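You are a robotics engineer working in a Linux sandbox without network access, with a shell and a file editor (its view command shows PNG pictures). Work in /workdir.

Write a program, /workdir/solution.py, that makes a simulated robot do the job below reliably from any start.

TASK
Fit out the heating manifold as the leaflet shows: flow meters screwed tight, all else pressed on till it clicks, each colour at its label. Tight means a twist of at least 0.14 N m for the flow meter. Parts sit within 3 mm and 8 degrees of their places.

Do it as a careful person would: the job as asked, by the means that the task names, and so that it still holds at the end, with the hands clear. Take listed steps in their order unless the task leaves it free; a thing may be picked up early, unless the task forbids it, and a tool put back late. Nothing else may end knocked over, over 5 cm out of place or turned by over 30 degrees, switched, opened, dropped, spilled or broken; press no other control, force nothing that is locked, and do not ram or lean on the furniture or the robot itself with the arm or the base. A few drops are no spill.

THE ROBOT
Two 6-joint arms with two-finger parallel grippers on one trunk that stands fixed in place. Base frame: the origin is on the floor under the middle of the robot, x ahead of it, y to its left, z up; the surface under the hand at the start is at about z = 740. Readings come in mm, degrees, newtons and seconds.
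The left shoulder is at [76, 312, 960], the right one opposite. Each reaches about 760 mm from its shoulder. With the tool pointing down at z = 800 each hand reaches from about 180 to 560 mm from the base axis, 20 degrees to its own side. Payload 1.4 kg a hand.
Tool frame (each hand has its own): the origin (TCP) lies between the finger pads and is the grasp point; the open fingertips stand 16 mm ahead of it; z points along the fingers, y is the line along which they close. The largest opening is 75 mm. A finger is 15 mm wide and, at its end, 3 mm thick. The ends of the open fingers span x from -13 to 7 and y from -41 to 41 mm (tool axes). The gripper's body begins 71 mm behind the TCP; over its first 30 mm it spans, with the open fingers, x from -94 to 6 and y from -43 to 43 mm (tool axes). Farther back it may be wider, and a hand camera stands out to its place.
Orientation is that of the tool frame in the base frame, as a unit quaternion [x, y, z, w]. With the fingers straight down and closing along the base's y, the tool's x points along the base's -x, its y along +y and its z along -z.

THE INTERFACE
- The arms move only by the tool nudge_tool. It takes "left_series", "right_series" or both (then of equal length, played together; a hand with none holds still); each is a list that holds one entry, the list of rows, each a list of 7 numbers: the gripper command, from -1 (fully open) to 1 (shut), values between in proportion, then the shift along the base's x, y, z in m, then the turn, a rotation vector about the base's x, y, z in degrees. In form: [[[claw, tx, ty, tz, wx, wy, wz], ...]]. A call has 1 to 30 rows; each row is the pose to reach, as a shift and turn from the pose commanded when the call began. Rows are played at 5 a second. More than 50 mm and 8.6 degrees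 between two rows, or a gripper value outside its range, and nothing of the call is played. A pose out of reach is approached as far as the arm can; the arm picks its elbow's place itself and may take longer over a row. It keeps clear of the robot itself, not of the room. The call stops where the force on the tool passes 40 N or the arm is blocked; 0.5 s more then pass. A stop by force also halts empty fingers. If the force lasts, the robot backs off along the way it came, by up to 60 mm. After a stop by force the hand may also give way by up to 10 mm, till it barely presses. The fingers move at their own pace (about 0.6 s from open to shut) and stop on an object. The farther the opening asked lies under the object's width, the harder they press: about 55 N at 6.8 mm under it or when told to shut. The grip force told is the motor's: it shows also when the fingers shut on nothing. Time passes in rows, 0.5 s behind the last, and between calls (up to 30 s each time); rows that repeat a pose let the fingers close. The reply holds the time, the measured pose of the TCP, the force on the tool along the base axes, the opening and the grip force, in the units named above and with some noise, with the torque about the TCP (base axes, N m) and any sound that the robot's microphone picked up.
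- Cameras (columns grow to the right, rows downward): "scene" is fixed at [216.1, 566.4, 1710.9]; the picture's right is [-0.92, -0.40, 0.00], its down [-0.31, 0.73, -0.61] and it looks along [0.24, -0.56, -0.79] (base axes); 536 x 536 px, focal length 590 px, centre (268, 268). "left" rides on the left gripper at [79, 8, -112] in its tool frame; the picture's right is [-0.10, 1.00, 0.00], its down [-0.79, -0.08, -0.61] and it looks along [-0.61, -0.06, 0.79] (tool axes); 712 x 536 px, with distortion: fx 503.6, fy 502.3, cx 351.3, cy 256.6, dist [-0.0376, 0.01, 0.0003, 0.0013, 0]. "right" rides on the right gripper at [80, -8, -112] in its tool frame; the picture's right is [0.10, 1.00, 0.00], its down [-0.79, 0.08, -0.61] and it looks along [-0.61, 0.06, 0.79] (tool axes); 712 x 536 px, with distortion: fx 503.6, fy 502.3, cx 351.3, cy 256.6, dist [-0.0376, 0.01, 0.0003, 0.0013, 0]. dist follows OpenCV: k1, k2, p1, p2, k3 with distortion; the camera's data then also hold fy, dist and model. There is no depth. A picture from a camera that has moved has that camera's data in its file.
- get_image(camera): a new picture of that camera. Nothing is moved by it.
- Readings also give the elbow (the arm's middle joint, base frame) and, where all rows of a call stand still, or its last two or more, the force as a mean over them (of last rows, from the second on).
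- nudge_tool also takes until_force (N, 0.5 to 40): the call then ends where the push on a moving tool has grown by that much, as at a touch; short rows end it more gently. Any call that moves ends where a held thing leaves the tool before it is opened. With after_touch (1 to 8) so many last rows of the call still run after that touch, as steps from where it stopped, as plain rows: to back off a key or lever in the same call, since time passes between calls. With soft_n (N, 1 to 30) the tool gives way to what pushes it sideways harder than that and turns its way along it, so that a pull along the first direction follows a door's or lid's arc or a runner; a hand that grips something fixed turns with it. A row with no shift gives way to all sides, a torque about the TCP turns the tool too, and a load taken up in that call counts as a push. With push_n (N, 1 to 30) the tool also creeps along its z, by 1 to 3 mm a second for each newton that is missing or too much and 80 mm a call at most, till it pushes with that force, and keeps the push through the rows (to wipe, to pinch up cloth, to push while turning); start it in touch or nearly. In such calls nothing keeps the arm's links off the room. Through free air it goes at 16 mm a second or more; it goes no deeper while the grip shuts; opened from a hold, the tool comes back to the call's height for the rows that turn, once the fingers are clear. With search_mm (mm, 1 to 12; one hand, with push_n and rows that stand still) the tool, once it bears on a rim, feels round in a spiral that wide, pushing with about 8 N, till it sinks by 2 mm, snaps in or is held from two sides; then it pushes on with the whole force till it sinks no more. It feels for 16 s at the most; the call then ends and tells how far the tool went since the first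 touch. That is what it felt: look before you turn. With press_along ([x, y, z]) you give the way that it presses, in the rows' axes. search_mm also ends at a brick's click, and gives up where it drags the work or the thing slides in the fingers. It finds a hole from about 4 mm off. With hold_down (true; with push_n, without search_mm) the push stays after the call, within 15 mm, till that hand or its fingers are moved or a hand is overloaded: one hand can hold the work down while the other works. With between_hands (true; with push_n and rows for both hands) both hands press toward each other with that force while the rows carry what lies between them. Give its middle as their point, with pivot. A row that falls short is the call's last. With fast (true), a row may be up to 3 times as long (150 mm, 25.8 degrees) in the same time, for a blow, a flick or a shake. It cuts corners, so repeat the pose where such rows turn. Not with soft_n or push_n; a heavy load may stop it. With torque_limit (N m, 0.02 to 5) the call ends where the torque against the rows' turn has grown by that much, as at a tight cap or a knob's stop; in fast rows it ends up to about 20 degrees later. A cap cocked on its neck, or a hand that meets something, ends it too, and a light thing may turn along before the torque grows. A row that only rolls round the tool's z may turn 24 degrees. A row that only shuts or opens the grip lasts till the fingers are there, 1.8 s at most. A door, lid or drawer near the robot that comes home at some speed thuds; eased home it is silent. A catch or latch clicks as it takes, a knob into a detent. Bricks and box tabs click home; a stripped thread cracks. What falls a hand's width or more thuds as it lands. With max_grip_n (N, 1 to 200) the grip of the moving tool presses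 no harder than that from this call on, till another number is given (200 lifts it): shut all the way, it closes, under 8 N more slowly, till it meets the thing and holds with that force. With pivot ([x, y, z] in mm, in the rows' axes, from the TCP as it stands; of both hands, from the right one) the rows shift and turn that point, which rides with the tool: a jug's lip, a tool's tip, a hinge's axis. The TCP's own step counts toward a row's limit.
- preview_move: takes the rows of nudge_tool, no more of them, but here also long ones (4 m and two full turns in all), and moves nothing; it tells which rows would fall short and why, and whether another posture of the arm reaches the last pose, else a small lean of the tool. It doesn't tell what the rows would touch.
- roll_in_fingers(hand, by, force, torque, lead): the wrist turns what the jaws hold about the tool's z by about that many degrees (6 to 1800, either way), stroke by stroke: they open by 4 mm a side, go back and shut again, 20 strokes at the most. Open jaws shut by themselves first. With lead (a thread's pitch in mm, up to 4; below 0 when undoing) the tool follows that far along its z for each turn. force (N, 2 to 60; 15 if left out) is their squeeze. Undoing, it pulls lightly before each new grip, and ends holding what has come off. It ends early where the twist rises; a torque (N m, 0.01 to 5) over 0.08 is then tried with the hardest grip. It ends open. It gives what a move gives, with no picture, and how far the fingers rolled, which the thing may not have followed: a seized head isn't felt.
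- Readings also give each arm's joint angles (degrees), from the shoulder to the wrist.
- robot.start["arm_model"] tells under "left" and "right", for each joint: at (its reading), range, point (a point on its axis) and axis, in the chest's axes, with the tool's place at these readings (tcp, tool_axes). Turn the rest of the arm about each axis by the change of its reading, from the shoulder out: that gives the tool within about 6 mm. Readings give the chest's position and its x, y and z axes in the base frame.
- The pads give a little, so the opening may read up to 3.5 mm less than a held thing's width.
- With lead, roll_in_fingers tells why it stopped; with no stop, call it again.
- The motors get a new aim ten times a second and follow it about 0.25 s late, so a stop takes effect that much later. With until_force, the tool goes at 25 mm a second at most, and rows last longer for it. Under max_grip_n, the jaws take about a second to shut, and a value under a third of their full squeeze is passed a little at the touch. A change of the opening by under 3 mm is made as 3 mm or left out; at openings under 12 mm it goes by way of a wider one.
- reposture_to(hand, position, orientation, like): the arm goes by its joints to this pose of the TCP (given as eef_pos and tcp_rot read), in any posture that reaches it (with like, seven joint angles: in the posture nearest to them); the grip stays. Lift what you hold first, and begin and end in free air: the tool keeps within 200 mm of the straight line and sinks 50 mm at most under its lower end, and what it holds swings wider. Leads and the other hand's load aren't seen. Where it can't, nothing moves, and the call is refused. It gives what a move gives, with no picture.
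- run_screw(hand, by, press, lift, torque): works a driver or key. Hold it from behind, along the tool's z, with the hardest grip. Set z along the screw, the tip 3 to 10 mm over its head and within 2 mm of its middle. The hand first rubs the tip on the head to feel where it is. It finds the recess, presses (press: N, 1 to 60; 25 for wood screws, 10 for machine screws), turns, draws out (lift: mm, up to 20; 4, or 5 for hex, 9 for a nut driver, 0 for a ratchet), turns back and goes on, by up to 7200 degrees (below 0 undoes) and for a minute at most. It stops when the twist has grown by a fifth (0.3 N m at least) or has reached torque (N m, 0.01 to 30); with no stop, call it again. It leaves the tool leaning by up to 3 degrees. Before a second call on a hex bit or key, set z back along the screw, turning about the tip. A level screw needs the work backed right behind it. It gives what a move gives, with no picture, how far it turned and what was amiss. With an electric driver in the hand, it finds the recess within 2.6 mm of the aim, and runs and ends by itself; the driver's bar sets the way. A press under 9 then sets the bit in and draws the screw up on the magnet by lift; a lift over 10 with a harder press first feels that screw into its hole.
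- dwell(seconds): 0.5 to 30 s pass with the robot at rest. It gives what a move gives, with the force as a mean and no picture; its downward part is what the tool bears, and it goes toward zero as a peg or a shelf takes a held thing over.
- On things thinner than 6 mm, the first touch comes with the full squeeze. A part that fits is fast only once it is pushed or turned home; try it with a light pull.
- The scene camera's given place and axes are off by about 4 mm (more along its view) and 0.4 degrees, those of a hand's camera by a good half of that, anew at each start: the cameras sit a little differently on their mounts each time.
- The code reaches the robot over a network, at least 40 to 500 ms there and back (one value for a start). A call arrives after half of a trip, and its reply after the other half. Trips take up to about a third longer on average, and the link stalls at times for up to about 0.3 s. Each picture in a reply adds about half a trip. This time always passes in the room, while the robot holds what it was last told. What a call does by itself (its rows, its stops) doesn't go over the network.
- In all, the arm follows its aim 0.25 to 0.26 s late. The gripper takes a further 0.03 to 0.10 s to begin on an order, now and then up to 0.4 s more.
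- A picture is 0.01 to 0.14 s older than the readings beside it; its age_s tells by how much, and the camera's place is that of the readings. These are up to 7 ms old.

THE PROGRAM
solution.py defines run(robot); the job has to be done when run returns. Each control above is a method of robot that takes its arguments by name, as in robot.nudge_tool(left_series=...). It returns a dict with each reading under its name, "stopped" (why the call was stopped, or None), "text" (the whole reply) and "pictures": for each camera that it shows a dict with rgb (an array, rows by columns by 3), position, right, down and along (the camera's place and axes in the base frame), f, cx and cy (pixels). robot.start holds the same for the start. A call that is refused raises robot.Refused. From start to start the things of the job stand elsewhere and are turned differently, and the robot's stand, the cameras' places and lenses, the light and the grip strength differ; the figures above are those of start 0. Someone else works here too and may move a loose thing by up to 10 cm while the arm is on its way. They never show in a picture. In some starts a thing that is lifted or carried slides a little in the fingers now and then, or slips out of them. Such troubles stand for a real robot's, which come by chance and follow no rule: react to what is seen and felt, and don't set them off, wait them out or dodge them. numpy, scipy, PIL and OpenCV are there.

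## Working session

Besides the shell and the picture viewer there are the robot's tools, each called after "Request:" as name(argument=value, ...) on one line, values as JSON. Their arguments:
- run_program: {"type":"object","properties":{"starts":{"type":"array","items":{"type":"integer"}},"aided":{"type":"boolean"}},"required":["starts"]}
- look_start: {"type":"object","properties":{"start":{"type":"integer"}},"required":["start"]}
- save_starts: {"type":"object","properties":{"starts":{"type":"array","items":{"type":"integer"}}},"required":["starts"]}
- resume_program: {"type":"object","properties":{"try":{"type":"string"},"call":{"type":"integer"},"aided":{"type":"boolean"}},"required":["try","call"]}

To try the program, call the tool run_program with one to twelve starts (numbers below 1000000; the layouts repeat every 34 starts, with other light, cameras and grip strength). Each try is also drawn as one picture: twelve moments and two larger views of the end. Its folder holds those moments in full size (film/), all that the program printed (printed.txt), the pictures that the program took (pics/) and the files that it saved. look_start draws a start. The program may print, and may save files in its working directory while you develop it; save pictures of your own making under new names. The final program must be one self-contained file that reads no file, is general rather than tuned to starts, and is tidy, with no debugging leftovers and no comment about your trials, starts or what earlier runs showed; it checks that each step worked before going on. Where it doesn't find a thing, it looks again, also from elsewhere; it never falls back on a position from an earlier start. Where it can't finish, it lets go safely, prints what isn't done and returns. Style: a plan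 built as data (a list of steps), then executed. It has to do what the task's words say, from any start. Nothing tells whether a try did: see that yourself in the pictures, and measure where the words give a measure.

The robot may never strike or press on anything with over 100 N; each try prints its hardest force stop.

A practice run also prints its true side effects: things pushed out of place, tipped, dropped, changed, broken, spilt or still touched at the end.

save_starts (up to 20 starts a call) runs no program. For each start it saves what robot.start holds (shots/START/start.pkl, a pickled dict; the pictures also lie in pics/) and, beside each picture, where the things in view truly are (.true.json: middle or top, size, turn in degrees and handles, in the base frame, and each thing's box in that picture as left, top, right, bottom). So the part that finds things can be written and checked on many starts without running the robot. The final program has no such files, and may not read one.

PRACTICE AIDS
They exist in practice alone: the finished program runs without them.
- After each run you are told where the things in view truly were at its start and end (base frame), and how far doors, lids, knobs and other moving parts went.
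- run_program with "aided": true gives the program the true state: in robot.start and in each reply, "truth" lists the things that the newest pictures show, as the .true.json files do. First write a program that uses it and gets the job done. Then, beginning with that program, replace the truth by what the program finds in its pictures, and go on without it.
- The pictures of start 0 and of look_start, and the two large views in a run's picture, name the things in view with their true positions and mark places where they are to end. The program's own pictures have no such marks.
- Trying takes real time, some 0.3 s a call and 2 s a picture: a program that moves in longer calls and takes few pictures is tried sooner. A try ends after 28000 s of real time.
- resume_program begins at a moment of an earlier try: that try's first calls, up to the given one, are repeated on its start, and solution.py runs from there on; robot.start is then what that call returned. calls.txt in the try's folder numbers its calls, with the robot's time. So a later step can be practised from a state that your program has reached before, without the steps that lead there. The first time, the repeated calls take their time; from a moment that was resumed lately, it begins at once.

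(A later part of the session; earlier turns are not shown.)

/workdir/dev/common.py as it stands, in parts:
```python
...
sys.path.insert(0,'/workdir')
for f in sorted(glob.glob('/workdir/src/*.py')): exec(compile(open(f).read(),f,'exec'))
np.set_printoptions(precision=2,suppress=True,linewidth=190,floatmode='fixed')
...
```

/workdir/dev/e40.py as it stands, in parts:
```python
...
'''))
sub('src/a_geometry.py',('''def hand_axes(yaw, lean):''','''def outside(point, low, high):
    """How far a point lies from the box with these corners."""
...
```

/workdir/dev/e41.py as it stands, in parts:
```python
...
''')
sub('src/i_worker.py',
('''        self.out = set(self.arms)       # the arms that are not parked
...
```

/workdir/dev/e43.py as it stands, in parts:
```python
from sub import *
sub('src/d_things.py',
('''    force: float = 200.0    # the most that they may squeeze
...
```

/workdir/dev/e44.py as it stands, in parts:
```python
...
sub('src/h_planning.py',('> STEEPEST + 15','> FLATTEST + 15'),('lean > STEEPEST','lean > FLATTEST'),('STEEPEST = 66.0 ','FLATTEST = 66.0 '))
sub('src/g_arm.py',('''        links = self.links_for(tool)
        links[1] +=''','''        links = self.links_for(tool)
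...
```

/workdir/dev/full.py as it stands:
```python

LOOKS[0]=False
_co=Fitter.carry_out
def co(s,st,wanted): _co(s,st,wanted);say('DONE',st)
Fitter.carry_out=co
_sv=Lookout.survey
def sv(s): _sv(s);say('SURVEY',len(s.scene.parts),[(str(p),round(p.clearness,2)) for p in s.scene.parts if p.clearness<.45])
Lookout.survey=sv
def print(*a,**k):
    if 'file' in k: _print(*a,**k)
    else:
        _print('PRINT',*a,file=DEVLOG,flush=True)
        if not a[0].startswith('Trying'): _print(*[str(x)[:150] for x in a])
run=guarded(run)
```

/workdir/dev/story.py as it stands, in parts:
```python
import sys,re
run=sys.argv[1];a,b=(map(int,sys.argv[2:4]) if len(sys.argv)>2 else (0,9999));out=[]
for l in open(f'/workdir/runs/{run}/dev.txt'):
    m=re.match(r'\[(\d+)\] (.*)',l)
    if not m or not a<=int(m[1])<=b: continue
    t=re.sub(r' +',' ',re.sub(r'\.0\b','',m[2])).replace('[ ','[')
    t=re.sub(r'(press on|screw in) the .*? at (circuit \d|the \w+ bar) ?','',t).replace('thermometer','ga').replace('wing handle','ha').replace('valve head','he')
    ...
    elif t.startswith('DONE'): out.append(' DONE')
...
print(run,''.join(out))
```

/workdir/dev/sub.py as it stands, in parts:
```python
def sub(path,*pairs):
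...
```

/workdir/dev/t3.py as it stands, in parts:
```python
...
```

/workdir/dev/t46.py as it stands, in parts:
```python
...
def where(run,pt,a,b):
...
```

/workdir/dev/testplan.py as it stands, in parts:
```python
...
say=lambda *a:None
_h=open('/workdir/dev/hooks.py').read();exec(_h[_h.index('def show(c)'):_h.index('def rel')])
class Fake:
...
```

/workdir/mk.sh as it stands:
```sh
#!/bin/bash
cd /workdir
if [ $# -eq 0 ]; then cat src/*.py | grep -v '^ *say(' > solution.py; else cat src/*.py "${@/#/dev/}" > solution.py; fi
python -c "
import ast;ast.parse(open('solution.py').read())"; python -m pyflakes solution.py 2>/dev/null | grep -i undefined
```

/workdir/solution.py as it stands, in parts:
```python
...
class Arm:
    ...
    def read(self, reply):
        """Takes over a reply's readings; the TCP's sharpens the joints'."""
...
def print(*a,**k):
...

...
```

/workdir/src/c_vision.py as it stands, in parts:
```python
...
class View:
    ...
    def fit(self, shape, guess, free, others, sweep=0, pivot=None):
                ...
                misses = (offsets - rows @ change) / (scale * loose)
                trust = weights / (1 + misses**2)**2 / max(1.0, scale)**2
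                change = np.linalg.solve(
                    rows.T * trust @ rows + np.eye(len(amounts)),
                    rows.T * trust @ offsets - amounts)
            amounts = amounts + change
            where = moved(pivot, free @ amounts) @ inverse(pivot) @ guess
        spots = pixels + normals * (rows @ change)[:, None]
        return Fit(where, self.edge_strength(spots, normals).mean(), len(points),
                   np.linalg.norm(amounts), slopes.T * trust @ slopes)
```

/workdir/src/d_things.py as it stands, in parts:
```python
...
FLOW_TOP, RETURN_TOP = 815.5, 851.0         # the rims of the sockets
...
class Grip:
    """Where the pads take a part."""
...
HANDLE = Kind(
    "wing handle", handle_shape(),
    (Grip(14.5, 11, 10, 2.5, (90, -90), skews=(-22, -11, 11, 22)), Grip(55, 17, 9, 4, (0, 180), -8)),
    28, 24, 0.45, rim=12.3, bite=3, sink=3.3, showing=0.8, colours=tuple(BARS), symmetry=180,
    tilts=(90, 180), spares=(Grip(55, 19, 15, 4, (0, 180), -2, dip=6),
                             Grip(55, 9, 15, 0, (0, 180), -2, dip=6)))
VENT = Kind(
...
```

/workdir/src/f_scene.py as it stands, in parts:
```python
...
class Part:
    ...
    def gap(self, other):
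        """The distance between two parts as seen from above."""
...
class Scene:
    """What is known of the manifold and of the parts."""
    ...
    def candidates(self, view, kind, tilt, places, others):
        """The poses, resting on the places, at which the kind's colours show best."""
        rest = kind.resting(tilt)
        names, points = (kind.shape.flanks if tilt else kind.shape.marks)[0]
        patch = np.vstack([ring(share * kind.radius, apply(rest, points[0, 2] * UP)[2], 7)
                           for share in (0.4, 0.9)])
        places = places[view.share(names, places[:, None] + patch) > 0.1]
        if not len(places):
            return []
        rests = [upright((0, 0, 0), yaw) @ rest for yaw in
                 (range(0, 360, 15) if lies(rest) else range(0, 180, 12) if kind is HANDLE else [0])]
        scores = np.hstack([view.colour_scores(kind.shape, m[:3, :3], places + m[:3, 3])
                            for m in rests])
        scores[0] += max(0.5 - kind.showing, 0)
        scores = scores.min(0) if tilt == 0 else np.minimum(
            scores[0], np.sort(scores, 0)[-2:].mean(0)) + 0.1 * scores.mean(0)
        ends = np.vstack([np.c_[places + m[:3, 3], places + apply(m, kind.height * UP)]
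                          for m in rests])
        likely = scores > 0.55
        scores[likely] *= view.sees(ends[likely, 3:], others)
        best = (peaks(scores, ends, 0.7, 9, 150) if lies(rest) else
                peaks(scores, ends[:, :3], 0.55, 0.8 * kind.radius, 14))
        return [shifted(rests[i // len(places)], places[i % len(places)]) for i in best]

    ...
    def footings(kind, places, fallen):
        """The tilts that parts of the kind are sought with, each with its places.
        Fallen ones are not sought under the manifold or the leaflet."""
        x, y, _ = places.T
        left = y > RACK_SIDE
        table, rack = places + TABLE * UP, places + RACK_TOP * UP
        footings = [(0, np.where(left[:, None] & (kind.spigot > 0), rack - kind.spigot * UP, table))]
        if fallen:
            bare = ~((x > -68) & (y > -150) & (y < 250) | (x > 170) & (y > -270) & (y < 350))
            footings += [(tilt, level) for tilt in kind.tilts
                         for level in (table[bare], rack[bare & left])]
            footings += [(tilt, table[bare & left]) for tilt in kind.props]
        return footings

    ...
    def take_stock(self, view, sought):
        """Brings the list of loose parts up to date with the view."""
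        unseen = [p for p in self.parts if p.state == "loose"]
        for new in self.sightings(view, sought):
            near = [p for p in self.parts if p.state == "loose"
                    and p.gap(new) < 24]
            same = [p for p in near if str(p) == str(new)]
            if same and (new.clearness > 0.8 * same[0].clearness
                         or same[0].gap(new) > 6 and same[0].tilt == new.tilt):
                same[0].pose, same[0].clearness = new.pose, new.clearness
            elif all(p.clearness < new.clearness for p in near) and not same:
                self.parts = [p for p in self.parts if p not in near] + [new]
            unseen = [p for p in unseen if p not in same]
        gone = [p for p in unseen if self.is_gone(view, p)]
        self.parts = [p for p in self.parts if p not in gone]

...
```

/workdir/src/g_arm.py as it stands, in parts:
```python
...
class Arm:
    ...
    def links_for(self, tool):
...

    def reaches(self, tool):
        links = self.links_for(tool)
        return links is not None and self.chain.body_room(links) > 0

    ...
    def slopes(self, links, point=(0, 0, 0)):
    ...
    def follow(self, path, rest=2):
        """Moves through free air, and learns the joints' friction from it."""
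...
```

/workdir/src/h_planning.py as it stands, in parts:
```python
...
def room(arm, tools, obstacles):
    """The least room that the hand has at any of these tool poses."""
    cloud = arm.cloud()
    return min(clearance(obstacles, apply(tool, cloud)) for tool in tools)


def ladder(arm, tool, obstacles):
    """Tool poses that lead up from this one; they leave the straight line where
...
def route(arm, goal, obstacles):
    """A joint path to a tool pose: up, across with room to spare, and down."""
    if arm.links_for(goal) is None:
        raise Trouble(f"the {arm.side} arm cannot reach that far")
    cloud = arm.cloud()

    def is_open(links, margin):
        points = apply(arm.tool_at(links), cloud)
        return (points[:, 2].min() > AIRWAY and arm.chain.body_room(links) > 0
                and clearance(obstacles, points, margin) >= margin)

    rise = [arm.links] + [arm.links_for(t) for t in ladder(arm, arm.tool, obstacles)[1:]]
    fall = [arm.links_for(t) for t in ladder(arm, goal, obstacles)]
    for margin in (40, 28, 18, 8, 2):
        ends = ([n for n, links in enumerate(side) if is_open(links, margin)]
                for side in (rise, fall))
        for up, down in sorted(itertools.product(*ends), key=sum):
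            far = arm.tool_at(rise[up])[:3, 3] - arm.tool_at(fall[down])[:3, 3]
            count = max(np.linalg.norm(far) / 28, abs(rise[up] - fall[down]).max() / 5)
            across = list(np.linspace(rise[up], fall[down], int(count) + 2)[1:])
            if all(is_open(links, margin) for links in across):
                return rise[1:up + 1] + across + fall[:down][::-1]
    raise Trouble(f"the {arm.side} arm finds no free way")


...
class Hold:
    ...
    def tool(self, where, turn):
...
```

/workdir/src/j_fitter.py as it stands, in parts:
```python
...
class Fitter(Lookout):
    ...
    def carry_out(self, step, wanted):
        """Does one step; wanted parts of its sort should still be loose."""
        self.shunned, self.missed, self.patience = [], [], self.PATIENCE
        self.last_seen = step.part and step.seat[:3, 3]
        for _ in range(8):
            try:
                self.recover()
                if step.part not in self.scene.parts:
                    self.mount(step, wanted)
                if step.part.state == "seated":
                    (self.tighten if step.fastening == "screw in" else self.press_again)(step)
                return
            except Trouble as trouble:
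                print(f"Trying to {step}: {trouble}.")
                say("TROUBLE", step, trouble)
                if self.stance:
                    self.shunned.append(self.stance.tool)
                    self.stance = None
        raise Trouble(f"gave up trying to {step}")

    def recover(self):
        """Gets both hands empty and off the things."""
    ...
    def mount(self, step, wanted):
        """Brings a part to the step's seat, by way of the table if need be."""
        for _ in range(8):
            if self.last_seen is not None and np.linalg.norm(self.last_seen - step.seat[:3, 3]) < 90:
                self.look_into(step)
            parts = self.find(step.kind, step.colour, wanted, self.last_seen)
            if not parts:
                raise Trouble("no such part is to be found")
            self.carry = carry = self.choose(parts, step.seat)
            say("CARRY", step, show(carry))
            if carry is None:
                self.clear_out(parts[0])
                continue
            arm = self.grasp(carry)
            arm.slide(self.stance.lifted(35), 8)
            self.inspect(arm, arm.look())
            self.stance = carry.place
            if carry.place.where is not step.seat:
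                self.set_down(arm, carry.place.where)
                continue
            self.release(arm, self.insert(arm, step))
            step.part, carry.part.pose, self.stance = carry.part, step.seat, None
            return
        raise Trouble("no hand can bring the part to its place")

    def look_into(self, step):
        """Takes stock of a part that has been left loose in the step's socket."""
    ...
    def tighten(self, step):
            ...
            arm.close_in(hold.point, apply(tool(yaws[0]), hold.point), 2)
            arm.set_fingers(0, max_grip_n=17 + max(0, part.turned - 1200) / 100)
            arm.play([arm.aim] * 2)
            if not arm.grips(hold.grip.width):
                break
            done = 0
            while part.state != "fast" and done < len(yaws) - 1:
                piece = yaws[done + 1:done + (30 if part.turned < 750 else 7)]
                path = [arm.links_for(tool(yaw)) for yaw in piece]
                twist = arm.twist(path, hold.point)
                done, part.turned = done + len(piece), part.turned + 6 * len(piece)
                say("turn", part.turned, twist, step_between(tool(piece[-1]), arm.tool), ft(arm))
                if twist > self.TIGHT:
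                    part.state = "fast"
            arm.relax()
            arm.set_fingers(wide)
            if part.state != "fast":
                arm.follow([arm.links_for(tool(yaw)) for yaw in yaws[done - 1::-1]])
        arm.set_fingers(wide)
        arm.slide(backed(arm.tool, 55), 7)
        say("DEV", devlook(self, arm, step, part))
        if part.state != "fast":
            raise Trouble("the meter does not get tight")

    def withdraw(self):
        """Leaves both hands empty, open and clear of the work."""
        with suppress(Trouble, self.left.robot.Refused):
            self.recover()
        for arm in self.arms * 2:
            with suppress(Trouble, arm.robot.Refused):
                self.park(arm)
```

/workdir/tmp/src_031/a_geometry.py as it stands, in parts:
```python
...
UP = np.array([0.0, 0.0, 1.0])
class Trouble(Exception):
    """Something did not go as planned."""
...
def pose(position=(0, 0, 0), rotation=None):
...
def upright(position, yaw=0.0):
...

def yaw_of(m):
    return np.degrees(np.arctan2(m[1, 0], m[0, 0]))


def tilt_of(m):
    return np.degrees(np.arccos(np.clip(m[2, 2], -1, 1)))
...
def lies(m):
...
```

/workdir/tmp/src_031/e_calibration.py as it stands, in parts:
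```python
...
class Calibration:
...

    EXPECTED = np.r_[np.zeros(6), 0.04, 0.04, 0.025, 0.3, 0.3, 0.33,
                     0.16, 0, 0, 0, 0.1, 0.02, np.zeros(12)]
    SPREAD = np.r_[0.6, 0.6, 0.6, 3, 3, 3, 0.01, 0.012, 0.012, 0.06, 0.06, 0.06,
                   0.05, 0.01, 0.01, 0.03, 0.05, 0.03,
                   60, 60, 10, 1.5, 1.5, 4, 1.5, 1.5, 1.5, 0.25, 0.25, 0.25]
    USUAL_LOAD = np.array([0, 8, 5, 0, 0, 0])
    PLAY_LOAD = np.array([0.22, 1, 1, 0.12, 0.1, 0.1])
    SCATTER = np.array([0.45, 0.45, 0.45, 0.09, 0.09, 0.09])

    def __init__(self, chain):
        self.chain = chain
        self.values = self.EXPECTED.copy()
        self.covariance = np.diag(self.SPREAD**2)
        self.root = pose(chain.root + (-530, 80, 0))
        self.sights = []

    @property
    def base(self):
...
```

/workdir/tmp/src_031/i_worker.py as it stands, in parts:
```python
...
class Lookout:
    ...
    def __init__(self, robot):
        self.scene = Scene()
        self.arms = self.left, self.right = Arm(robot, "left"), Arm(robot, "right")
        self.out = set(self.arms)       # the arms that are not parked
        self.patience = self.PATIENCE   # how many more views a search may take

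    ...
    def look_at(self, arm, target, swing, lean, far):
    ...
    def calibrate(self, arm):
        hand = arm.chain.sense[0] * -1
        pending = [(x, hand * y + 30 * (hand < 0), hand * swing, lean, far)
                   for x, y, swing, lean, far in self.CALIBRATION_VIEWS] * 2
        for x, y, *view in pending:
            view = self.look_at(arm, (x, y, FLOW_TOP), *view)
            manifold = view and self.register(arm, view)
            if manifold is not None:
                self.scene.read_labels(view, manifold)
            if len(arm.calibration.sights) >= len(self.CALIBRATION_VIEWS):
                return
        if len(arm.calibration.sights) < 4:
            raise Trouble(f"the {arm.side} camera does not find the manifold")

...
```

```bash
cd /workdir; cp -r src tmp/src_034; grep -n "stray\|\.symmetry\|\.props\|self.votes\|\.turned\b" src/*.py | cut -c1-110; echo; ./mk.sh; awk 'length>100{print FILENAME": "FNR": "length}' solution.py; python -m pyflakes solution.py; python - <<'E'
import ast,re,collections
s=open('/workdir/solution.py').read();t=ast.parse(s)
names=[n.name for n in ast.walk(t) if isinstance(n,(ast.FunctionDef,ast.ClassDef))]
for n in ast.walk(t):
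    if isinstance(n,(ast.Assign,ast.AnnAssign)):
        for x in ast.walk(n.targets[0] if isinstance(n,ast.Assign) else n.target):
            if isinstance(x,ast.Name): names.append(x.id)
            elif isinstance(x,ast.Attribute): names.append(x.attr)
print([n for n in set(names) if len(re.findall(r'\b'+n+r'\b',s))<2])
print(sorted(((n.end_lineno-n.lineno,n.name) for n in ast.walk(t) if isinstance(n,ast.FunctionDef)),reverse=True)[:8])
E
wc solution.py
```

```text
src/c_vision.py:89:    stray: float = 0.0              # how far from the guess, in its freedoms
src/f_scene.py:56:        self.votes = [dict.fromkeys(ROOM_COLOURS, 0.0) for _ in CIRCUITS]
src/f_scene.py:125:        for votes, corners in zip(self.votes, ROOM_LABELS):
src/f_scene.py:131:        table = np.array([list(votes.values()) for votes in self.votes])
src/f_scene.py:234:            footings += [(tilt, table[bare & left]) for tilt in kind.props]
src/h_planning.py:248:        elif kind is HANDLE or kind.symmetry and stands(now):
src/h_planning.py:249:            yaws = np.arange(0, kind.symmetry, kind.symmetry / 12)
src/j_fitter.py:295:            return hold.tool(raised(seat, max(0, METER.bite - part.turned * self.PITCH / 3
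src/j_fitter.py:298:        while part.state != "fast" and part.turned < 2600:
src/j_fitter.py:300:            arm.set_fingers(0, max_grip_n=17 + max(0, part.turned - 1200) / 100)
src/j_fitter.py:306:                piece = yaws[done + 1:done + (30 if part.turned < 750 else 7)]
src/j_fitter.py:309:                done, part.turned = done + len(piece), part.turned + 6 * len(piece)
src/j_fitter.py:310:                say("turn", part.turned, twist, step_between(tool(piece[-1]), arm.tool), f

solution.py: 755: 101
solution.py: 1056: 101
solution.py: 1077: 101
solution.py: 1899: 101
['yaw_of', 'stray']
[(39, 'grasp'), (39, 'fit'), (37, 'tighten'), (26, 'clear_out'), (25, 'find_manifold'), (23, 'insert'), (22, 'route'), (22, 'mount')]
  2221  12372 101271 solution.py
python3.13: No module named pyflakes
```

```bash
cd /workdir/dev; python - <<'E'
from sub import *
sub('src/a_geometry.py',('''def yaw_of(m):
    return np.degrees(np.arctan2(m[1, 0], m[0, 0]))


''',''))
s=open('hooks.py').read()
if 'def yaw_of' not in s: open('hooks.py','a').write('def yaw_of(m): return np.degrees(np.arctan2(m[1, 0], m[0, 0]))\n')
sub('src/c_vision.py',('''    stray: float = 0.0              # how far from the guess, in its freedoms
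''',''),('''len(points),
                   np.linalg.norm(amounts), slopes.T * trust @ slopes)''','''len(points),
                   slopes.T * trust @ slopes)'''))
sub('src/d_things.py',('''    (Grip(14.5, 11, 10, 2.5, (90, -90), skews=(-22, -11, 11, 22)), Grip(55, 17, 9, 4, (0, 180), -8)),
''','''    (Grip(14.5, 11, 10, 2.5, (90, -90), skews=(-22, -11, 11, 22)),
     Grip(55, 17, 9, 4, (0, 180), worth=-8)),
'''),('''Grip(55, 19, 15, 4, (0, 180), -2, dip=6)''','''Grip(55, 19, 15, 4, (0, 180), worth=-2, dip=6)'''),
('''Grip(55, 9, 15, 0, (0, 180), -2, dip=6)''','''Grip(55, 9, 15, 0, (0, 180), worth=-2, dip=6)'''))
sub('src/f_scene.py',('''        rests = [upright((0, 0, 0), yaw) @ rest for yaw in
                 (range(0, 360, 15) if lies(rest) else range(0, 180, 12) if kind is HANDLE else [0])]
''','''        yaws = range(0, 360, 15) if lies(rest) else range(0, 180, 12) if kind is HANDLE else [0]
        rests = [upright((0, 0, 0), yaw) @ rest for yaw in yaws]
'''),('''        footings = [(0, np.where(left[:, None] & (kind.spigot > 0), rack - kind.spigot * UP, table))]
''','''        racked = left[:, None] & (kind.spigot > 0)
        footings = [(0, np.where(racked, rack - kind.spigot * UP, table))]
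'''),('''            near = [p for p in self.parts if p.state == "loose"
                    and p.gap(new) < 24]
''','''            near = [p for p in self.parts if p.state == "loose" and p.gap(new) < 24]
'''))
sub('src/e_calibration.py',('''    SCATTER = np.array([0.45, 0.45, 0.45, 0.09, 0.09, 0.09])
''','''    SCATTER = np.array([0.45, 0.45, 0.45, 0.09, 0.09, 0.09])
    AHEAD = np.array([530, -80, 0])     # the middle of the search for the manifold
'''),('pose(chain.root + (-530, 80, 0))','pose(chain.root - self.AHEAD)'))
sub('src/g_arm.py',('''    def reaches(self, tool):
''','''    def reach(self, tool):
        """The links for a pose that the arm has to get to."""
        links = self.links_for(tool)
        if links is None:
            raise Trouble(f"the {self.side} arm cannot reach that far")
        return links

    def reaches(self, tool):
'''),('''        links = self.links_for(tool)
        shares =''','''        links = self.reach(tool)
        shares ='''))
sub('src/h_planning.py',('''    if arm.links_for(goal) is None:
        raise Trouble(f"the {arm.side} arm cannot reach that far")
    cloud = arm.cloud()

    def is_open''','''    cloud = arm.cloud()

    def is_open'''),('''    fall = [arm.links_for(t) for t in ladder(arm, goal, obstacles)]''','''    fall = [arm.reach(t) for t in ladder(arm, goal, obstacles)]'''))
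sub('src/j_fitter.py',('''path = [arm.links_for(tool(yaw)) for yaw in piece]''','''path = [arm.reach(tool(yaw)) for yaw in piece]'''),
('''arm.follow([arm.links_for(tool(yaw)) for yaw in yaws[done - 1::-1]])''','''arm.follow([arm.reach(tool(yaw)) for yaw in yaws[done - 1::-1]])'''),
('''            except Trouble as trouble:
                print(f"Trying''','''            except (Trouble, self.robot.Refused) as trouble:
                print(f"Trying'''),
('''            if self.last_seen is not None and np.linalg.norm(self.last_seen - step.seat[:3, 3]) < 90:
                self.look_into(step)
''','''            seen = self.last_seen
            if seen is not None and np.linalg.norm(seen - step.seat[:3, 3]) < 90:
                self.look_into(step)
'''),
('''        with suppress(Trouble, self.left.robot.Refused):
            self.recover()
        for arm in self.arms * 2:
            with suppress(Trouble, arm.robot.Refused):''','''        with suppress(Trouble, self.robot.Refused):
            self.recover()
        for arm in self.arms * 2:
            with suppress(Trouble, self.robot.Refused):'''))
sub('src/i_worker.py',('''        self.scene = Scene()
''','''        self.robot, self.scene = robot, Scene()
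'''),('''        hand = arm.chain.sense[0] * -1
''','''        """Looks at the manifold from several sides, to learn where the arm is."""
        hand = 1 if arm is self.left else -1
'''),('''        for x, y, *view in pending:
            view = self.look_at(arm, (x, y, FLOW_TOP), *view)
''','''        for x, y, swing, lean, far in pending:
            view = self.look_at(arm, (x, y, FLOW_TOP), swing, lean, far)
'''))
import glob,re
for f in glob.glob('/workdir/src/*.py'):
    s=open(f).read();s=re.sub(r'\n{4,}','\n\n\n',s).rstrip('\n')+'\n';open(f,'w').write(s)
E
cd ..; ./mk.sh; awk 'length>100{print FILENAME": "FNR": "length}' solution.py; python - <<'E'
import re
s=open('/workdir/solution.py').read();print(len(re.findall(r'\n{4,}',s)))
E
grep -n "def ladder" -A18 src/h_planning.py | head -5; cat dev/testplan.py | head -30; ls runs | sed 's/.*start//' | sort -n | uniq | tr '\n' ' '
```

```text
0
14:def ladder(arm, tool, obstacles):
15-    """Tool poses that lead up from this one; they leave the straight line where
16-    something is in the way or the arm would get stretched."""
17-    def worth(rung):
18-        links = arm.links_for(rung)
from common import *
from t3 import truth_world
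import time
say=lambda *a:None
_h=open('/workdir/dev/hooks.py').read();exec(_h[_h.index('def show(c)'):_h.index('def rel')])
class Fake:
    def __init__(s,k): s.start=pickle.load(open(f'/workdir/shots/{k}/start.pkl','rb'))
def fitter(k):
    w=Fitter(Fake(k));sc=w.scene
    for a in w.arms: a.calibration.root=pose(a.chain.root-(534.6,-77.3-90*(k==31),0))
    cols={HEAD:list(ROOM_COLOURS),GAUGE:['red','blue'],HANDLE:['red','blue']}
    T=sorted(truth_world(k),key=lambda t:t[1][0]);rng=np.random.default_rng(k);rng.shuffle(cols[HEAD])
    for kind,c,yaw in T: sc.parts.append(Part(kind,cols[kind].pop(0) if kind in cols else '',upright((*c[:2],RACK_TOP-kind.spigot if kind.spigot else TABLE),yaw)))
    sc.outline_rack();return w
def world(k): w=fitter(k);return w.arms,w.scene
def put(arm,links):
    arm.q=arm.aim=links-arm.calibration.errors(links,np.zeros(6))
def dry(w,st,log):
    sc=w.scene
    for n in range(7):
        t=time.time()
        L=sc.loose(st.kind,st.colour)
        if not L: return
        c=w.choose(L,st.seat)
        if c is None:
            p=L[0];lump=Part(LUMP,'',pose((*p.middle[:2],max(TABLE,apply(p.pose,p.kind.cloud)[:,2].min()))))
            c=next(filter(None,(Planner(w.arms,lump,sc.obstacles(p)+(0,0,0,g)).to_table(0,None,-np.inf) for g in (0,2,4))),None)
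            if c is None: log('  NOWAY',st,p.middle.round());sc.parts.remove(p);return
            log('  LUMP',show(c),f'{time.time()-t:.0f}s');p.pose=c.place.where@inverse(lump.pose)@p.pose;continue
        p=c.part;b=c.place.where;arm=c.pick.hold.arm;bad=''
0 1 2 3 31 34 35 38 39 40 41 42 45 46 47 48 54 56 81 82 90 115 116 122 124 141 145 147 153 183 184 190 192 
```

```bash
cd /workdir; ./mk.sh hooks.py full.py; cd dev; timeout 300 python testplan.py 31 2>&1 | tail -3 | cut -c1-200
```

```text
31    air vent [-62.00 372.00 747.00] t0 r g32/39 lean 46 50>7 w -16.9 to [  50.00 -137.50] t0 1s 
31    air vent [  0.00 377.00 747.00] t0 l g32/33 lean 10 -10>-60 w -2.6 to [-225.00   70.00] t0 3s 
31    air vent [-225.00   70.00  740.00] t0 r g32/33 lean 10 38>-0 w -2.6 to [ -50.00 -137.50] t0 1s 
```

Request:
run_program(starts=[269,248,253,254,256,257,259,261])

```text
start 269: the program ran to its end; ended at 2175 s after 955 calls; force stops 0; side effects: none; picture: runs/035_start269/film.png
truly, at the start (base frame, mm): flow meter middle [355.0, 133.0, 777.0], turned -85.0 degrees; flow meter middle [417.0, 138.0, 777.0], turned -85.0 degrees; flow meter middle [478.0, 144.0, 777.0], turned -85.0 degrees; flow meter middle [540.0, 149.0, 777.0], turned -85.0 degrees; lock collar middle [343.0, -288.0, 750.0], turned -103.0 degrees; lock collar middle [477.0, -381.0, 750.0], turned -90.0 degrees; lock collar middle [536.0, -406.0, 750.0], turned -118.0 degrees; lock collar middle [634.0, -387.0, 750.0], turned -91.0 degrees; valve head middle [701.0, -412.0, 766.0], turned -121.0 degrees; valve head middle [360.0, -459.0, 766.0], turned -120.0 degrees; valve head middle [628.0, -484.0, 766.0], turned -73.0 degrees; valve head middle [462.0, -469.0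, 766.0], turned -109.0 degrees; pipe thermometer middle [350.0, 193.0, 759.0], turned -85.0 degrees; pipe thermometer middle [411.0, 198.0, 759.0], turned -85.0 degrees; wing handle middle [457.0, -602.0, 752.0], turned -86.0 degrees; wing handle middle [586.0, -591.0, 752.0], turned -117.0 degrees
truly, at the end (base frame, mm): flow meter middle [485.0, -95.0, 834.0], turned -111.0 degrees; flow meter middle [485.0, -150.0, 834.0], turned -114.0 degrees; flow meter middle [485.0, -205.0, 834.0], turned -115.0 degrees; flow meter middle [485.0, -260.0, 834.0], turned -122.0 degrees; lock collar middle [485.0, -95.0, 824.0], turned -73.0 degrees; lock collar middle [485.0, -205.0, 824.0], turned -15.0 degrees; lock collar middle [485.0, -150.0, 824.0], turned -103.0 degrees; lock collar middle [485.0, -260.0, 824.0], turned -53.0 degrees; valve head middle [585.0, -95.0, 864.0], turned -91.0 degrees; valve head middle [585.0, -150.0, 864.0], turned -44.0 degrees; valve head middle [585.0, -205.0, 864.0], turned -12.0 degrees; valve head middle [585.0, -260.0, 864.0], turned -41.0 degrees; pipe thermometer middle [485.0, -35.0, 817.0], turned -89.0 degrees; pipe thermometer middle [585.0, -35.0, 853.0], turned -89.0 degrees; wing handle middle [485.0, 25.0, 818.0], turned 90.0 degrees; wing handle middle [585.0, 25.0, 854.0], turned 89.0 degrees
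The manifold is fitted out.

start 248: the program ran to its end; ended at 2287 s after 971 calls; force stops 0; side effects: none; picture: runs/035_start248/film.png
truly, at the start (base frame, mm): flow meter middle [365.0, 271.0, 777.0], turned -86.0 degrees; flow meter middle [427.0, 275.0, 777.0], turned -86.0 degrees; flow meter middle [489.0, 280.0, 777.0], turned -86.0 degrees; flow meter middle [551.0, 284.0, 777.0], turned -86.0 degrees; lock collar middle [337.0, -206.0, 750.0], turned -70.0 degrees; lock collar middle [489.0, -332.0, 750.0], turned -77.0 degrees; lock collar middle [564.0, -314.0, 750.0], turned -102.0 degrees; lock collar middle [696.0, -186.0, 750.0], turned -70.0 degrees; valve head middle [583.0, -390.0, 766.0], turned -89.0 degrees; valve head middle [410.0, -428.0, 766.0], turned -114.0 degrees; valve head middle [727.0, -301.0, 766.0], turned -100.0 degrees; valve head middle [522.0, -430.0, 766.0], turned -91.0 degrees; pipe thermometer middle [361.0, 331.0, 759.0], turned -86.0 degrees; pipe thermometer middle [423.0, 335.0, 759.0], turned -86.0 degrees; wing handle middle [449.0, -502.0, 752.0], turned -79.0 degrees; wing handle middle [601.0, -508.0, 752.0], turned -71.0 degrees
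truly, at the end (base frame, mm): flow meter middle [485.0, -105.0, 834.0], turned -128.0 degrees; flow meter middle [485.0, -160.0, 834.0], turned -155.0 degrees; flow meter middle [485.0, -50.0, 834.0], turned -145.0 degrees; flow meter middle [485.0, 5.0, 834.0], turned -123.0 degrees; lock collar middle [485.0, -50.0, 824.0], turned -32.0 degrees; lock collar middle [485.0, -105.0, 824.0], turned -2.0 degrees; lock collar middle [485.0, 5.0, 824.0], turned -57.0 degrees; lock collar middle [485.0, -160.0, 824.0], turned -85.0 degrees; valve head middle [585.0, 5.0, 864.0], turned -52.0 degrees; valve head middle [585.0, -50.0, 864.0], turned -46.0 degrees; valve head middle [585.0, -105.0, 864.0], turned -63.0 degrees; valve head middle [585.0, -160.0, 865.0], turned -30.0 degrees; pipe thermometer middle [485.0, 65.0, 817.0], turned -90.0 degrees; pipe thermometer middle [585.0, 65.0, 853.0], turned -89.0 degrees; wing handle middle [485.0, 125.0, 818.0], turned 90.0 degrees; wing handle middle [585.0, 125.0, 854.0], turned 90.0 degrees
The manifold is fitted out.

start 253: the program ran to its end; ended at 2338 s after 969 calls; force stops 0; side effects: none; picture: runs/035_start253/film.png
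truly, at the start (base frame, mm): flow meter middle [357.0, 243.0, 777.0], turned -90.0 degrees; flow meter middle [419.0, 243.0, 777.0], turned -90.0 degrees; flow meter middle [481.0, 242.0, 777.0], turned -90.0 degrees; flow meter middle [543.0, 242.0, 777.0], turned -90.0 degrees; lock collar middle [504.0, -369.0, 750.0], turned -60.0 degrees; lock collar middle [466.0, -299.0, 750.0], turned -61.0 degrees; lock collar middle [529.0, -283.0, 750.0], turned -96.0 degrees; lock collar middle [604.0, -332.0, 750.0], turned -125.0 degrees; valve head middle [584.0, -401.0, 766.0], turned -80.0 degrees; valve head middle [346.0, -276.0, 766.0], turned -82.0 degrees; valve head middle [726.0, -261.0, 766.0], turned -116.0 degrees; valve head middle [436.0, -368.0, 766.0], turned -88.0 degrees; pipe thermometer middle [358.0, 303.0, 759.0], turned -90.0 degrees; pipe thermometer middle [420.0, 303.0, 759.0], turned -90.0 degrees; wing handle middle [352.0, -479.0, 752.0], turned -100.0 degrees; wing handle middle [702.0, -336.0, 752.0], turned -105.0 degrees
truly, at the end (base frame, mm): flow meter middle [485.0, -160.0, 834.0], turned -128.0 degrees; flow meter middle [485.0, -105.0, 834.0], turned -148.0 degrees; flow meter middle [485.0, 5.0, 834.0], turned -134.0 degrees; flow meter middle [485.0, -50.0, 834.0], turned -128.0 degrees; lock collar middle [485.0, 5.0, 824.0], turned -7.0 degrees; lock collar middle [485.0, -105.0, 824.0], turned -106.0 degrees; lock collar middle [485.0, -160.0, 824.0], turned -141.0 degrees; lock collar middle [485.0, -50.0, 824.0], turned -64.0 degrees; valve head middle [585.0, 5.0, 864.0], turned -42.0 degrees; valve head middle [585.0, -50.0, 864.0], turned -75.0 degrees; valve head middle [585.0, -105.0, 864.0], turned -78.0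 degrees; valve head middle [585.0, -160.0, 864.0], turned -35.0 degrees; pipe thermometer middle [485.0, 65.0, 817.0], turned -91.0 degrees; pipe thermometer middle [585.0, 65.0, 852.0], turned -90.0 degrees; wing handle middle [485.0, 125.0, 818.0], turned 90.0 degrees; wing handle middle [585.0, 125.0, 854.0], turned 90.0 degrees
The manifold is fitted out.

start 254: the program ran to its end; ended at 2166 s after 985 calls; force stops 0; side effects: none; picture: runs/035_start254/film.png
truly, at the start (base frame, mm): flow meter middle [477.0, 276.0, 777.0], turned -82.0 degrees; flow meter middle [539.0, 285.0, 777.0], turned -82.0 degrees; flow meter middle [600.0, 294.0, 777.0], turned -82.0 degrees; flow meter middle [661.0, 303.0, 777.0], turned -82.0 degrees; lock collar middle [303.0, -271.0, 750.0], turned -65.0 degrees; lock collar middle [509.0, -302.0, 750.0], turned -74.0 degrees; lock collar middle [581.0, -289.0, 750.0], turned -107.0 degrees; lock collar middle [644.0, -340.0, 750.0], turned -118.0 degrees; valve head middle [575.0, -365.0, 766.0], turned -110.0 degrees; valve head middle [416.0, -361.0, 766.0], turned -89.0 degrees; valve head middle [733.0, -394.0, 766.0], turned -88.0 degrees; valve head middle [489.0, -371.0, 766.0], turned -96.0 degrees; pipe thermometer middle [469.0, 336.0, 759.0], turned -82.0 degrees; pipe thermometer middle [530.0, 345.0, 759.0], turned -82.0 degrees; wing handle middle [442.0, -509.0, 752.0], turned -46.0 degrees; wing handle middle [505.0, -448.0, 752.0], turned -104.0 degrees
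truly, at the end (base frame, mm): flow meter middle [485.0, -105.0, 834.0], turned -134.0 degrees; flow meter middle [485.0, 5.0, 834.0], turned -119.0 degrees; flow meter middle [485.0, -50.0, 834.0], turned -139.0 degrees; flow meter middle [485.0, -160.0, 834.0], turned -150.0 degrees; lock collar middle [485.0, -50.0, 824.0], turned -51.0 degrees; lock collar middle [485.0, 5.0, 824.0], turned 2.0 degrees; lock collar middle [485.0, -160.0, 824.0], turned -154.0 degrees; lock collar middle [485.0, -105.0, 824.0], turned -102.0 degrees; valve head middle [585.0, 5.0, 864.0], turned -73.0 degrees; valve head middle [585.0, -50.0, 864.0], turned -36.0 degrees; valve head middle [585.0, -105.0, 864.0], turned -43.0 degrees; valve head middle [585.0, -160.0, 864.0], turned -43.0 degrees; pipe thermometer middle [485.0, 65.0, 817.0], turned -90.0 degrees; pipe thermometer middle [585.0, 65.0, 853.0], turned -89.0 degrees; wing handle middle [485.0, 125.0, 818.0], turned 90.0 degrees; wing handle middle [585.0, 125.0, 854.0], turned 90.0 degrees
The manifold is fitted out.

start 256: the program ran to its end; ended at 2536 s after 1143 calls; force stops 0; side effects: none; picture: runs/035_start256/film.png
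truly, at the start (base frame, mm): flow meter middle [414.0, 257.0, 777.0], turned -68.0 degrees; flow meter middle [472.0, 279.0, 777.0], turned -68.0 degrees; flow meter middle [529.0, 302.0, 777.0], turned -68.0 degrees; flow meter middle [587.0, 325.0, 777.0], turned -68.0 degrees; lock collar middle [350.0, -177.0, 750.0], turned -51.0 degrees; lock collar middle [406.0, -314.0, 750.0], turned -77.0 degrees; lock collar middle [519.0, -295.0, 750.0], turned -74.0 degrees; lock collar middle [631.0, -299.0, 750.0], turned -104.0 degrees; valve head middle [585.0, -387.0, 766.0], turned -85.0 degrees; valve head middle [397.0, -418.0, 766.0], turned -101.0 degrees; valve head middle [651.0, -398.0, 766.0], turned -94.0 degrees; valve head middle [506.0, -394.0, 766.0], turned -72.0 degrees; pipe thermometer middle [392.0, 312.0, 759.0], turned -68.0 degrees; pipe thermometer middle [450.0, 335.0, 759.0], turned -68.0 degrees; wing handle middle [480.0, -482.0, 752.0], turned -111.0 degrees; wing handle middle [603.0, -493.0, 752.0], turned -116.0 degrees
truly, at the end (base frame, mm): flow meter middle [485.0, -50.0, 834.0], turned -120.0 degrees; flow meter middle [485.0, -105.0, 834.0], turned -121.0 degrees; flow meter middle [485.0, 5.0, 834.0], turned -104.0 degrees; flow meter middle [485.0, -160.0, 834.0], turned 176.0 degrees; lock collar middle [485.0, 5.0, 824.0], turned -51.0 degrees; lock collar middle [485.0, -50.0, 824.0], turned -24.0 degrees; lock collar middle [485.0, -105.0, 824.0], turned 24.0 degrees; lock collar middle [485.0, -160.0, 824.0], turned -66.0 degrees; valve head middle [585.0, 5.0, 864.0], turned -47.0 degrees; valve head middle [585.0, -50.0, 864.0], turned -33.0 degrees; valve head middle [585.0, -105.0, 864.0], turned -41.0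 degrees; valve head middle [585.0, -160.0, 864.0], turned -11.0 degrees; pipe thermometer middle [485.0, 65.0, 817.0], turned -90.0 degrees; pipe thermometer middle [585.0, 65.0, 853.0], turned -90.0 degrees; wing handle middle [485.0, 125.0, 818.0], turned 90.0 degrees; wing handle middle [585.0, 125.0, 854.0], turned -92.0 degrees
The manifold is fitted out.

start 257: the program ran to its end; ended at 4857 s after 1901 calls; force stops 0; side effects: none; picture: runs/035_start257/film.png
truly, at the start (base frame, mm): flow meter middle [447.0, 228.0, 777.0], turned -68.0 degrees; flow meter middle [504.0, 251.0, 777.0], turned -68.0 degrees; flow meter middle [562.0, 275.0, 777.0], turned -68.0 degrees; flow meter middle [619.0, 298.0, 777.0], turned -68.0 degrees; lock collar middle [387.0, -310.0, 750.0], turned -82.0 degrees; lock collar middle [449.0, -289.0, 750.0], turned -99.0 degrees; lock collar middle [566.0, -319.0, 750.0], turned -78.0 degrees; lock collar middle [660.0, -331.0, 750.0], turned -87.0 degrees; valve head middle [585.0, -405.0, 766.0], turned -95.0 degrees; valve head middle [421.0, -388.0, 766.0], turned -100.0 degrees; valve head middle [722.0, -313.0, 766.0], turned -112.0 degrees; valve head middle [485.0, -382.0, 766.0], turned -103.0 degrees; pipe thermometer middle [424.0, 284.0, 759.0], turned -68.0 degrees; pipe thermometer middle [482.0, 307.0, 759.0], turned -68.0 degrees; wing handle middle [418.0, -502.0, 752.0], turned -114.0 degrees; wing handle middle [517.0, -483.0, 752.0], turned -114.0 degrees
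truly, at the end (base frame, mm): flow meter middle [485.0, -105.0, 834.0], turned -128.0 degrees; flow meter middle [485.0, 5.0, 834.0], turned -109.0 degrees; flow meter middle [485.0, -160.0, 834.0], turned -132.0 degrees; flow meter middle [485.0, -50.0, 834.0], turned -114.0 degrees; lock collar middle [485.0, 5.0, 824.0], turned -36.0 degrees; lock collar middle [485.0, -50.0, 824.0], turned -84.0 degrees; lock collar middle [485.0, -105.0, 824.0], turned -27.0 degrees; lock collar middle [485.0, -160.0, 824.0], turned 157.0 degrees; valve head middle [585.0, 5.0, 864.0], turned -57.0 degrees; valve head middle [585.0, -50.0, 864.0], turned -39.0 degrees; valve head middle [585.0, -105.0, 864.0], turned -74.0 degrees; valve head middle [585.0, -160.0, 864.0], turned -50.0 degrees; pipe thermometer middle [485.0, 65.0, 817.0], turned -90.0 degrees; pipe thermometer middle [585.0, 65.0, 852.0], turned -89.0 degrees; wing handle middle [485.0, 125.0, 818.0], turned -90.0 degrees; wing handle middle [585.0, 125.0, 854.0], turned -90.0 degrees
robot.get_image(camera=self.side)["pictures"][self.side]
              ~~~~~~~~~~~~~~~~~~~~^^^^^^^^^^^^^^^^^^
  File "solution.py", line 2255, in f
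    if NCALL[0]>CAP or time.time()-T0>TCAP: raise SystemExit('cap')
                                            ^^^^^^^^^^^^^^^^^^^^^^^
SystemExit: cap

start 259: the program ran to its end; ended at 2365 s after 989 calls; force stops 0; side effects: none; picture: runs/035_start259/film.png
truly, at the start (base frame, mm): flow meter middle [427.0, 325.0, 777.0], turned -115.0 degrees; flow meter middle [484.0, 299.0, 777.0], turned -115.0 degrees; flow meter middle [540.0, 273.0, 777.0], turned -115.0 degrees; flow meter middle [596.0, 247.0, 777.0], turned -115.0 degrees; lock collar middle [373.0, -197.0, 750.0], turned -53.0 degrees; lock collar middle [399.0, -292.0, 750.0], turned -112.0 degrees; lock collar middle [513.0, -354.0, 750.0], turned -74.0 degrees; lock collar middle [592.0, -290.0, 750.0], turned -79.0 degrees; valve head middle [578.0, -378.0, 766.0], turned -75.0 degrees; valve head middle [344.0, -380.0, 766.0], turned -68.0 degrees; valve head middle [707.0, -321.0, 766.0], turned -109.0 degrees; valve head middle [443.0, -374.0, 766.0], turned -102.0 degrees; pipe thermometer middle [453.0, 380.0, 759.0], turned -115.0 degrees; pipe thermometer middle [509.0, 354.0, 759.0], turned -115.0 degrees; wing handle middle [452.0, -473.0, 752.0], turned -51.0 degrees; wing handle middle [611.0, -462.0, 752.0], turned -109.0 degrees
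truly, at the end (base frame, mm): flow meter middle [485.0, -160.0, 834.0], turned -137.0 degrees; flow meter middle [485.0, 5.0, 834.0], turned -153.0 degrees; flow meter middle [485.0, -105.0, 834.0], turned -176.0 degrees; flow meter middle [485.0, -50.0, 834.0], turned -174.0 degrees; lock collar middle [485.0, -105.0, 824.0], turned -1.0 degrees; lock collar middle [485.0, -50.0, 824.0], turned -59.0 degrees; lock collar middle [485.0, 5.0, 824.0], turned -22.0 degrees; lock collar middle [485.0, -160.0, 824.0], turned -131.0 degrees; valve head middle [585.0, 5.0, 864.0], turned -37.0 degrees; valve head middle [585.0, -50.0, 864.0], turned 8.0 degrees; valve head middle [585.0, -105.0, 864.0], turned -70.0 degrees; valve head middle [585.0, -160.0, 864.0], turned -44.0 degrees; pipe thermometer middle [485.0, 65.0, 817.0], turned -91.0 degrees; pipe thermometer middle [585.0, 65.0, 853.0], turned -89.0 degrees; wing handle middle [485.0, 125.0, 818.0], turned 90.0 degrees; wing handle middle [585.0, 125.0, 854.0], turned 89.0 degrees
The manifold is fitted out.

start 261: the program ran to its end; ended at 2391 s after 1064 calls; force stops 0; side effects: none; picture: runs/035_start261/film.png
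truly, at the start (base frame, mm): flow meter middle [386.0, 292.0, 777.0], turned -111.0 degrees; flow meter middle [444.0, 270.0, 777.0], turned -111.0 degrees; flow meter middle [502.0, 248.0, 777.0], turned -111.0 degrees; flow meter middle [560.0, 226.0, 777.0], turned -111.0 degrees; lock collar middle [336.0, -181.0, 750.0], turned -92.0 degrees; lock collar middle [470.0, -298.0, 750.0], turned -116.0 degrees; lock collar middle [531.0, -318.0, 750.0], turned -76.0 degrees; lock collar middle [640.0, -329.0, 750.0], turned -111.0 degrees; valve head middle [562.0, -380.0, 766.0], turned -94.0 degrees; valve head middle [372.0, -266.0, 766.0], turned -78.0 degrees; valve head middle [646.0, -438.0, 766.0], turned -86.0 degrees; valve head middle [498.0, -399.0, 766.0], turned -70.0 degrees; pipe thermometer middle [407.0, 348.0, 759.0], turned -111.0 degrees; pipe thermometer middle [465.0, 326.0, 759.0], turned -111.0 degrees; wing handle middle [525.0, -490.0, 752.0], turned -58.0 degrees; wing handle middle [439.0, -415.0, 752.0], turned -89.0 degrees
truly, at the end (base frame, mm): flow meter middle [485.0, 5.0, 834.0], turned -148.0 degrees; flow meter middle [485.0, -160.0, 834.0], turned -170.0 degrees; flow meter middle [485.0, -50.0, 834.0], turned -148.0 degrees; flow meter middle [485.0, -105.0, 834.0], turned -171.0 degrees; lock collar middle [485.0, 5.0, 824.0], turned -77.0 degrees; lock collar middle [485.0, -105.0, 824.0], turned 12.0 degrees; lock collar middle [485.0, -50.0, 824.0], turned 21.0 degrees; lock collar middle [485.0, -160.0, 824.0], turned -87.0 degrees; valve head middle [585.0, 5.0, 864.0], turned -101.0 degrees; valve head middle [585.0, -50.0, 864.0], turned -49.0 degrees; valve head middle [585.0, -105.0, 864.0], turned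 -27.0 degrees; valve head middle [585.0, -160.0, 864.0], turned -9.0 degrees; pipe thermometer middle [485.0, 65.0, 816.0], turned -91.0 degrees; pipe thermometer middle [585.0, 65.0, 853.0], turned -88.0 degrees; wing handle middle [485.0, 125.0, 818.0], turned 90.0 degrees; wing handle middle [585.0, 125.0, 854.0], turned 89.0 degrees
The manifold is fitted out.
```

```bash
cd /workdir/dev; python sum.py 035 | cut -c1-260; python story.py 035_start257 800 | cut -c1-300 2>/dev/null; python story.py 035_start257 800 1900 | cut -c1-300
```

```text
035_start248 me me me me(c2) co co(p2) co co he he he(p2) he ga ga ha(c2) ha(c2) ve(c2)(p2) ve(c2)
  [388] flow meter: the left arm cannot reach that far
  [683] >> heard: snap / stopped in row 15 (right hand): the arm was blocked; the commanded pose is now the measured one
  [969] REVIEW [] 4
035_start253 me me me(k2@392) me co co co co(p2) he he he(p2) he ga ga ha(c2) ha(c2) ve(c2) ve(c2)(p2)
  [76] SURVEY 17 [('blue wing handle', np.float
  [683] >> heard: snap / stopped in row 15 (right hand): the arm was blocked; the commanded pose is now the measured one
  [967] REVIEW [] 4
035_start254 me me me me(c2) co(p2) co co co(p2) he he he he(p2) ga ga ha(c2) ha(c2)(p2) ve(c2) ve(c2)
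  [390] flow meter: the left arm cannot reach that far
  [715] >> heard: snap / stopped in row 10 (right hand): the arm was blocked; the commanded pose is now the measured one
  [983] REVIEW [] 4
035_start256 me me me me(c9) co co co co he he he he ga ga ha(c2)(k3@988) ha(c2) ve(c2) ve(c2)(p2)
  [389] flow meter: the left arm cannot reach that far
  [414] flow meter: the right arm was stopped: stopped in row 10 (right hand): the held thing left the tool; the comma
  [465] flow meter: the part is not where it was
  [507] flow meter: the right arm was stopped: stopped in row 1 (right hand): the held thing left the tool; the comman
  [1141] REVIEW [] 4
035_start257 me me me me co co(c2) co(c2) co(c3) he he he he ga ga ha(c2) ha(c6) ve(c6)
  [522] lock collar: the right arm was stopped: stopped in row 12 (right hand): the held thing left the tool; the comm
  [576] lock collar: the right arm was stopped: stopped in row 10 (right hand): the held thing left the tool; the comm
  [911] red wing handle: the right arm was stopped: stopped in row 26 (right hand): the held thing left the tool; the 
  [925] red wing handle: the part has to be taken in another way
  [935] red wing handle: the left arm was stopped: out of reach
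  [1020] air vent: the left arm was stopped: stopped in row 11 (left hand): the held thing left the tool; the commanded
  [1144] air vent: the right arm was stopped: stopped in row 6 (right hand): the held thing left the tool; the commande
  [1785] air vent: no such part is to be found
035_start259 me me me me co(p2) co co co(p2) he he he he(c2) ga ga ha(c2) ha(c2)(k2@875)(p2) ve(c2) ve(c2)
  [693] orange valve head: the part is not where it was
  [987] REVIEW [] 3
035_start261 me me(k2@325) me me(c2) co co co co(p2) he(c2) he he he ga ga ha(c2) ha(c2) ve(c2)(p2) ve(c2)(p2)
  [180] flow meter: the meter does not get tight
  [470] flow meter: the left arm cannot reach that far
  [696] green valve head: the part is not where it was
  [1062] REVIEW [] 4
035_start269 me me me me co co co co he he he he ga ga(p2) ha(c2) ha ve(p2) ve(c2)
  [745] >> heard: snap / stopped in row 10 (left hand): the arm was blocked; the commanded pose is now the measured one
  [773] >> heard: snap / stopped in row 10 (left hand): the arm was blocked; the commanded pose is now the measured one
  [883] >> heard: snap / stopped in row 13 (right hand): the arm was blocked; the commanded pose is now the measured one
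  [953] REVIEW [] 4
035_start257  gap38.4 DONE
[821] red ga [-111 362 746] t0 l g40/20 lean 10 -0>-22 w -7 to [-50 142] t0 gap38.8 DONE
[844] blue ha [-19 -405 740] t0 r g14/11 lean 18 67>45 w -21 to [-150 70] t0 gap14
[868] blue ha [-151 70 740] t0 l g55/17 lean 26 -45>-0 w -21 to [50 202] t0 gap54.4 DONE
[894] red ha [-118 -425 740] t0 r g14/11 lean 10 -114>75 w -7 to [-225 70] t0 gap14 !the right arm was stopped: stopped in row 26 (right hand): the held thing l
[920] red ha [-272 96 746] t90 r g55/9 lean -70 54>45 w -17 to [-141 78] t90 !another way
[925] red ha [-271 99 750] t90 l g55/9 lean 106 -126>-135 w -17 to [-141 78] t90 !the left arm was stopped: out of reach
[935] red ha [-271 97 750] t90 r g55/9 lean -90 54>-45 w -19 to [-176 61] t90 gap54.4
[959] red ha [-177 61 747] t90 r g55/19 lean 56 135>45 w -19 to [-185 70] t0 gap54.4
[980] red ha [-186 71 740] t0 l g14/11 lean 10 -45>-90 w -5 to [-50 202] t0 gap14 DONE
[1007] air vent [4 408 746] t0 l g32/33 lean 10 7>-45 w -7 to [-185 70] t0 gap30.4 !the left arm was stopped: stopped in row 11 (left hand): the held thing lef
[1063] air vent [62 431 746] t0 l g32/33 lean 18 7>-45 w -7 to [-185 70] t0 gap30.4
[1128] air vent [-187 72 740] t0 r g32/39 lean 26 45>15 w -7 to [50 -137] t0 gap30.8 !the right arm was stopped: stopped in row 6 (right hand): the held thing le
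[1407] air vent [-168 75 755] t90 l g32/39 lean 112 16>-135 w -14 to [-164 90] t90 blind gap30.4
[1493] air vent [-165 92 756] t90 r g32/33 lean -38 45>128 w -14 to [-185 70] t0 gap31.2
[1581] air vent [-184 73 740] t0 r g32/39 lean 26 45>15 w -7 to [50 -137] t0 gap30.8 DONE !no such part is to be foundTraceback (most recent call last):
  File "/workdir/dev/story.py", line 2, in <module>
    run=sys.argv[1];a,b=(map(int,sys.argv[2:4]) if len(sys.argv)>2 else (0,9999));out=[]
                    ^^^
ValueError: not enough values to unpack (expected 2, got 1)
```

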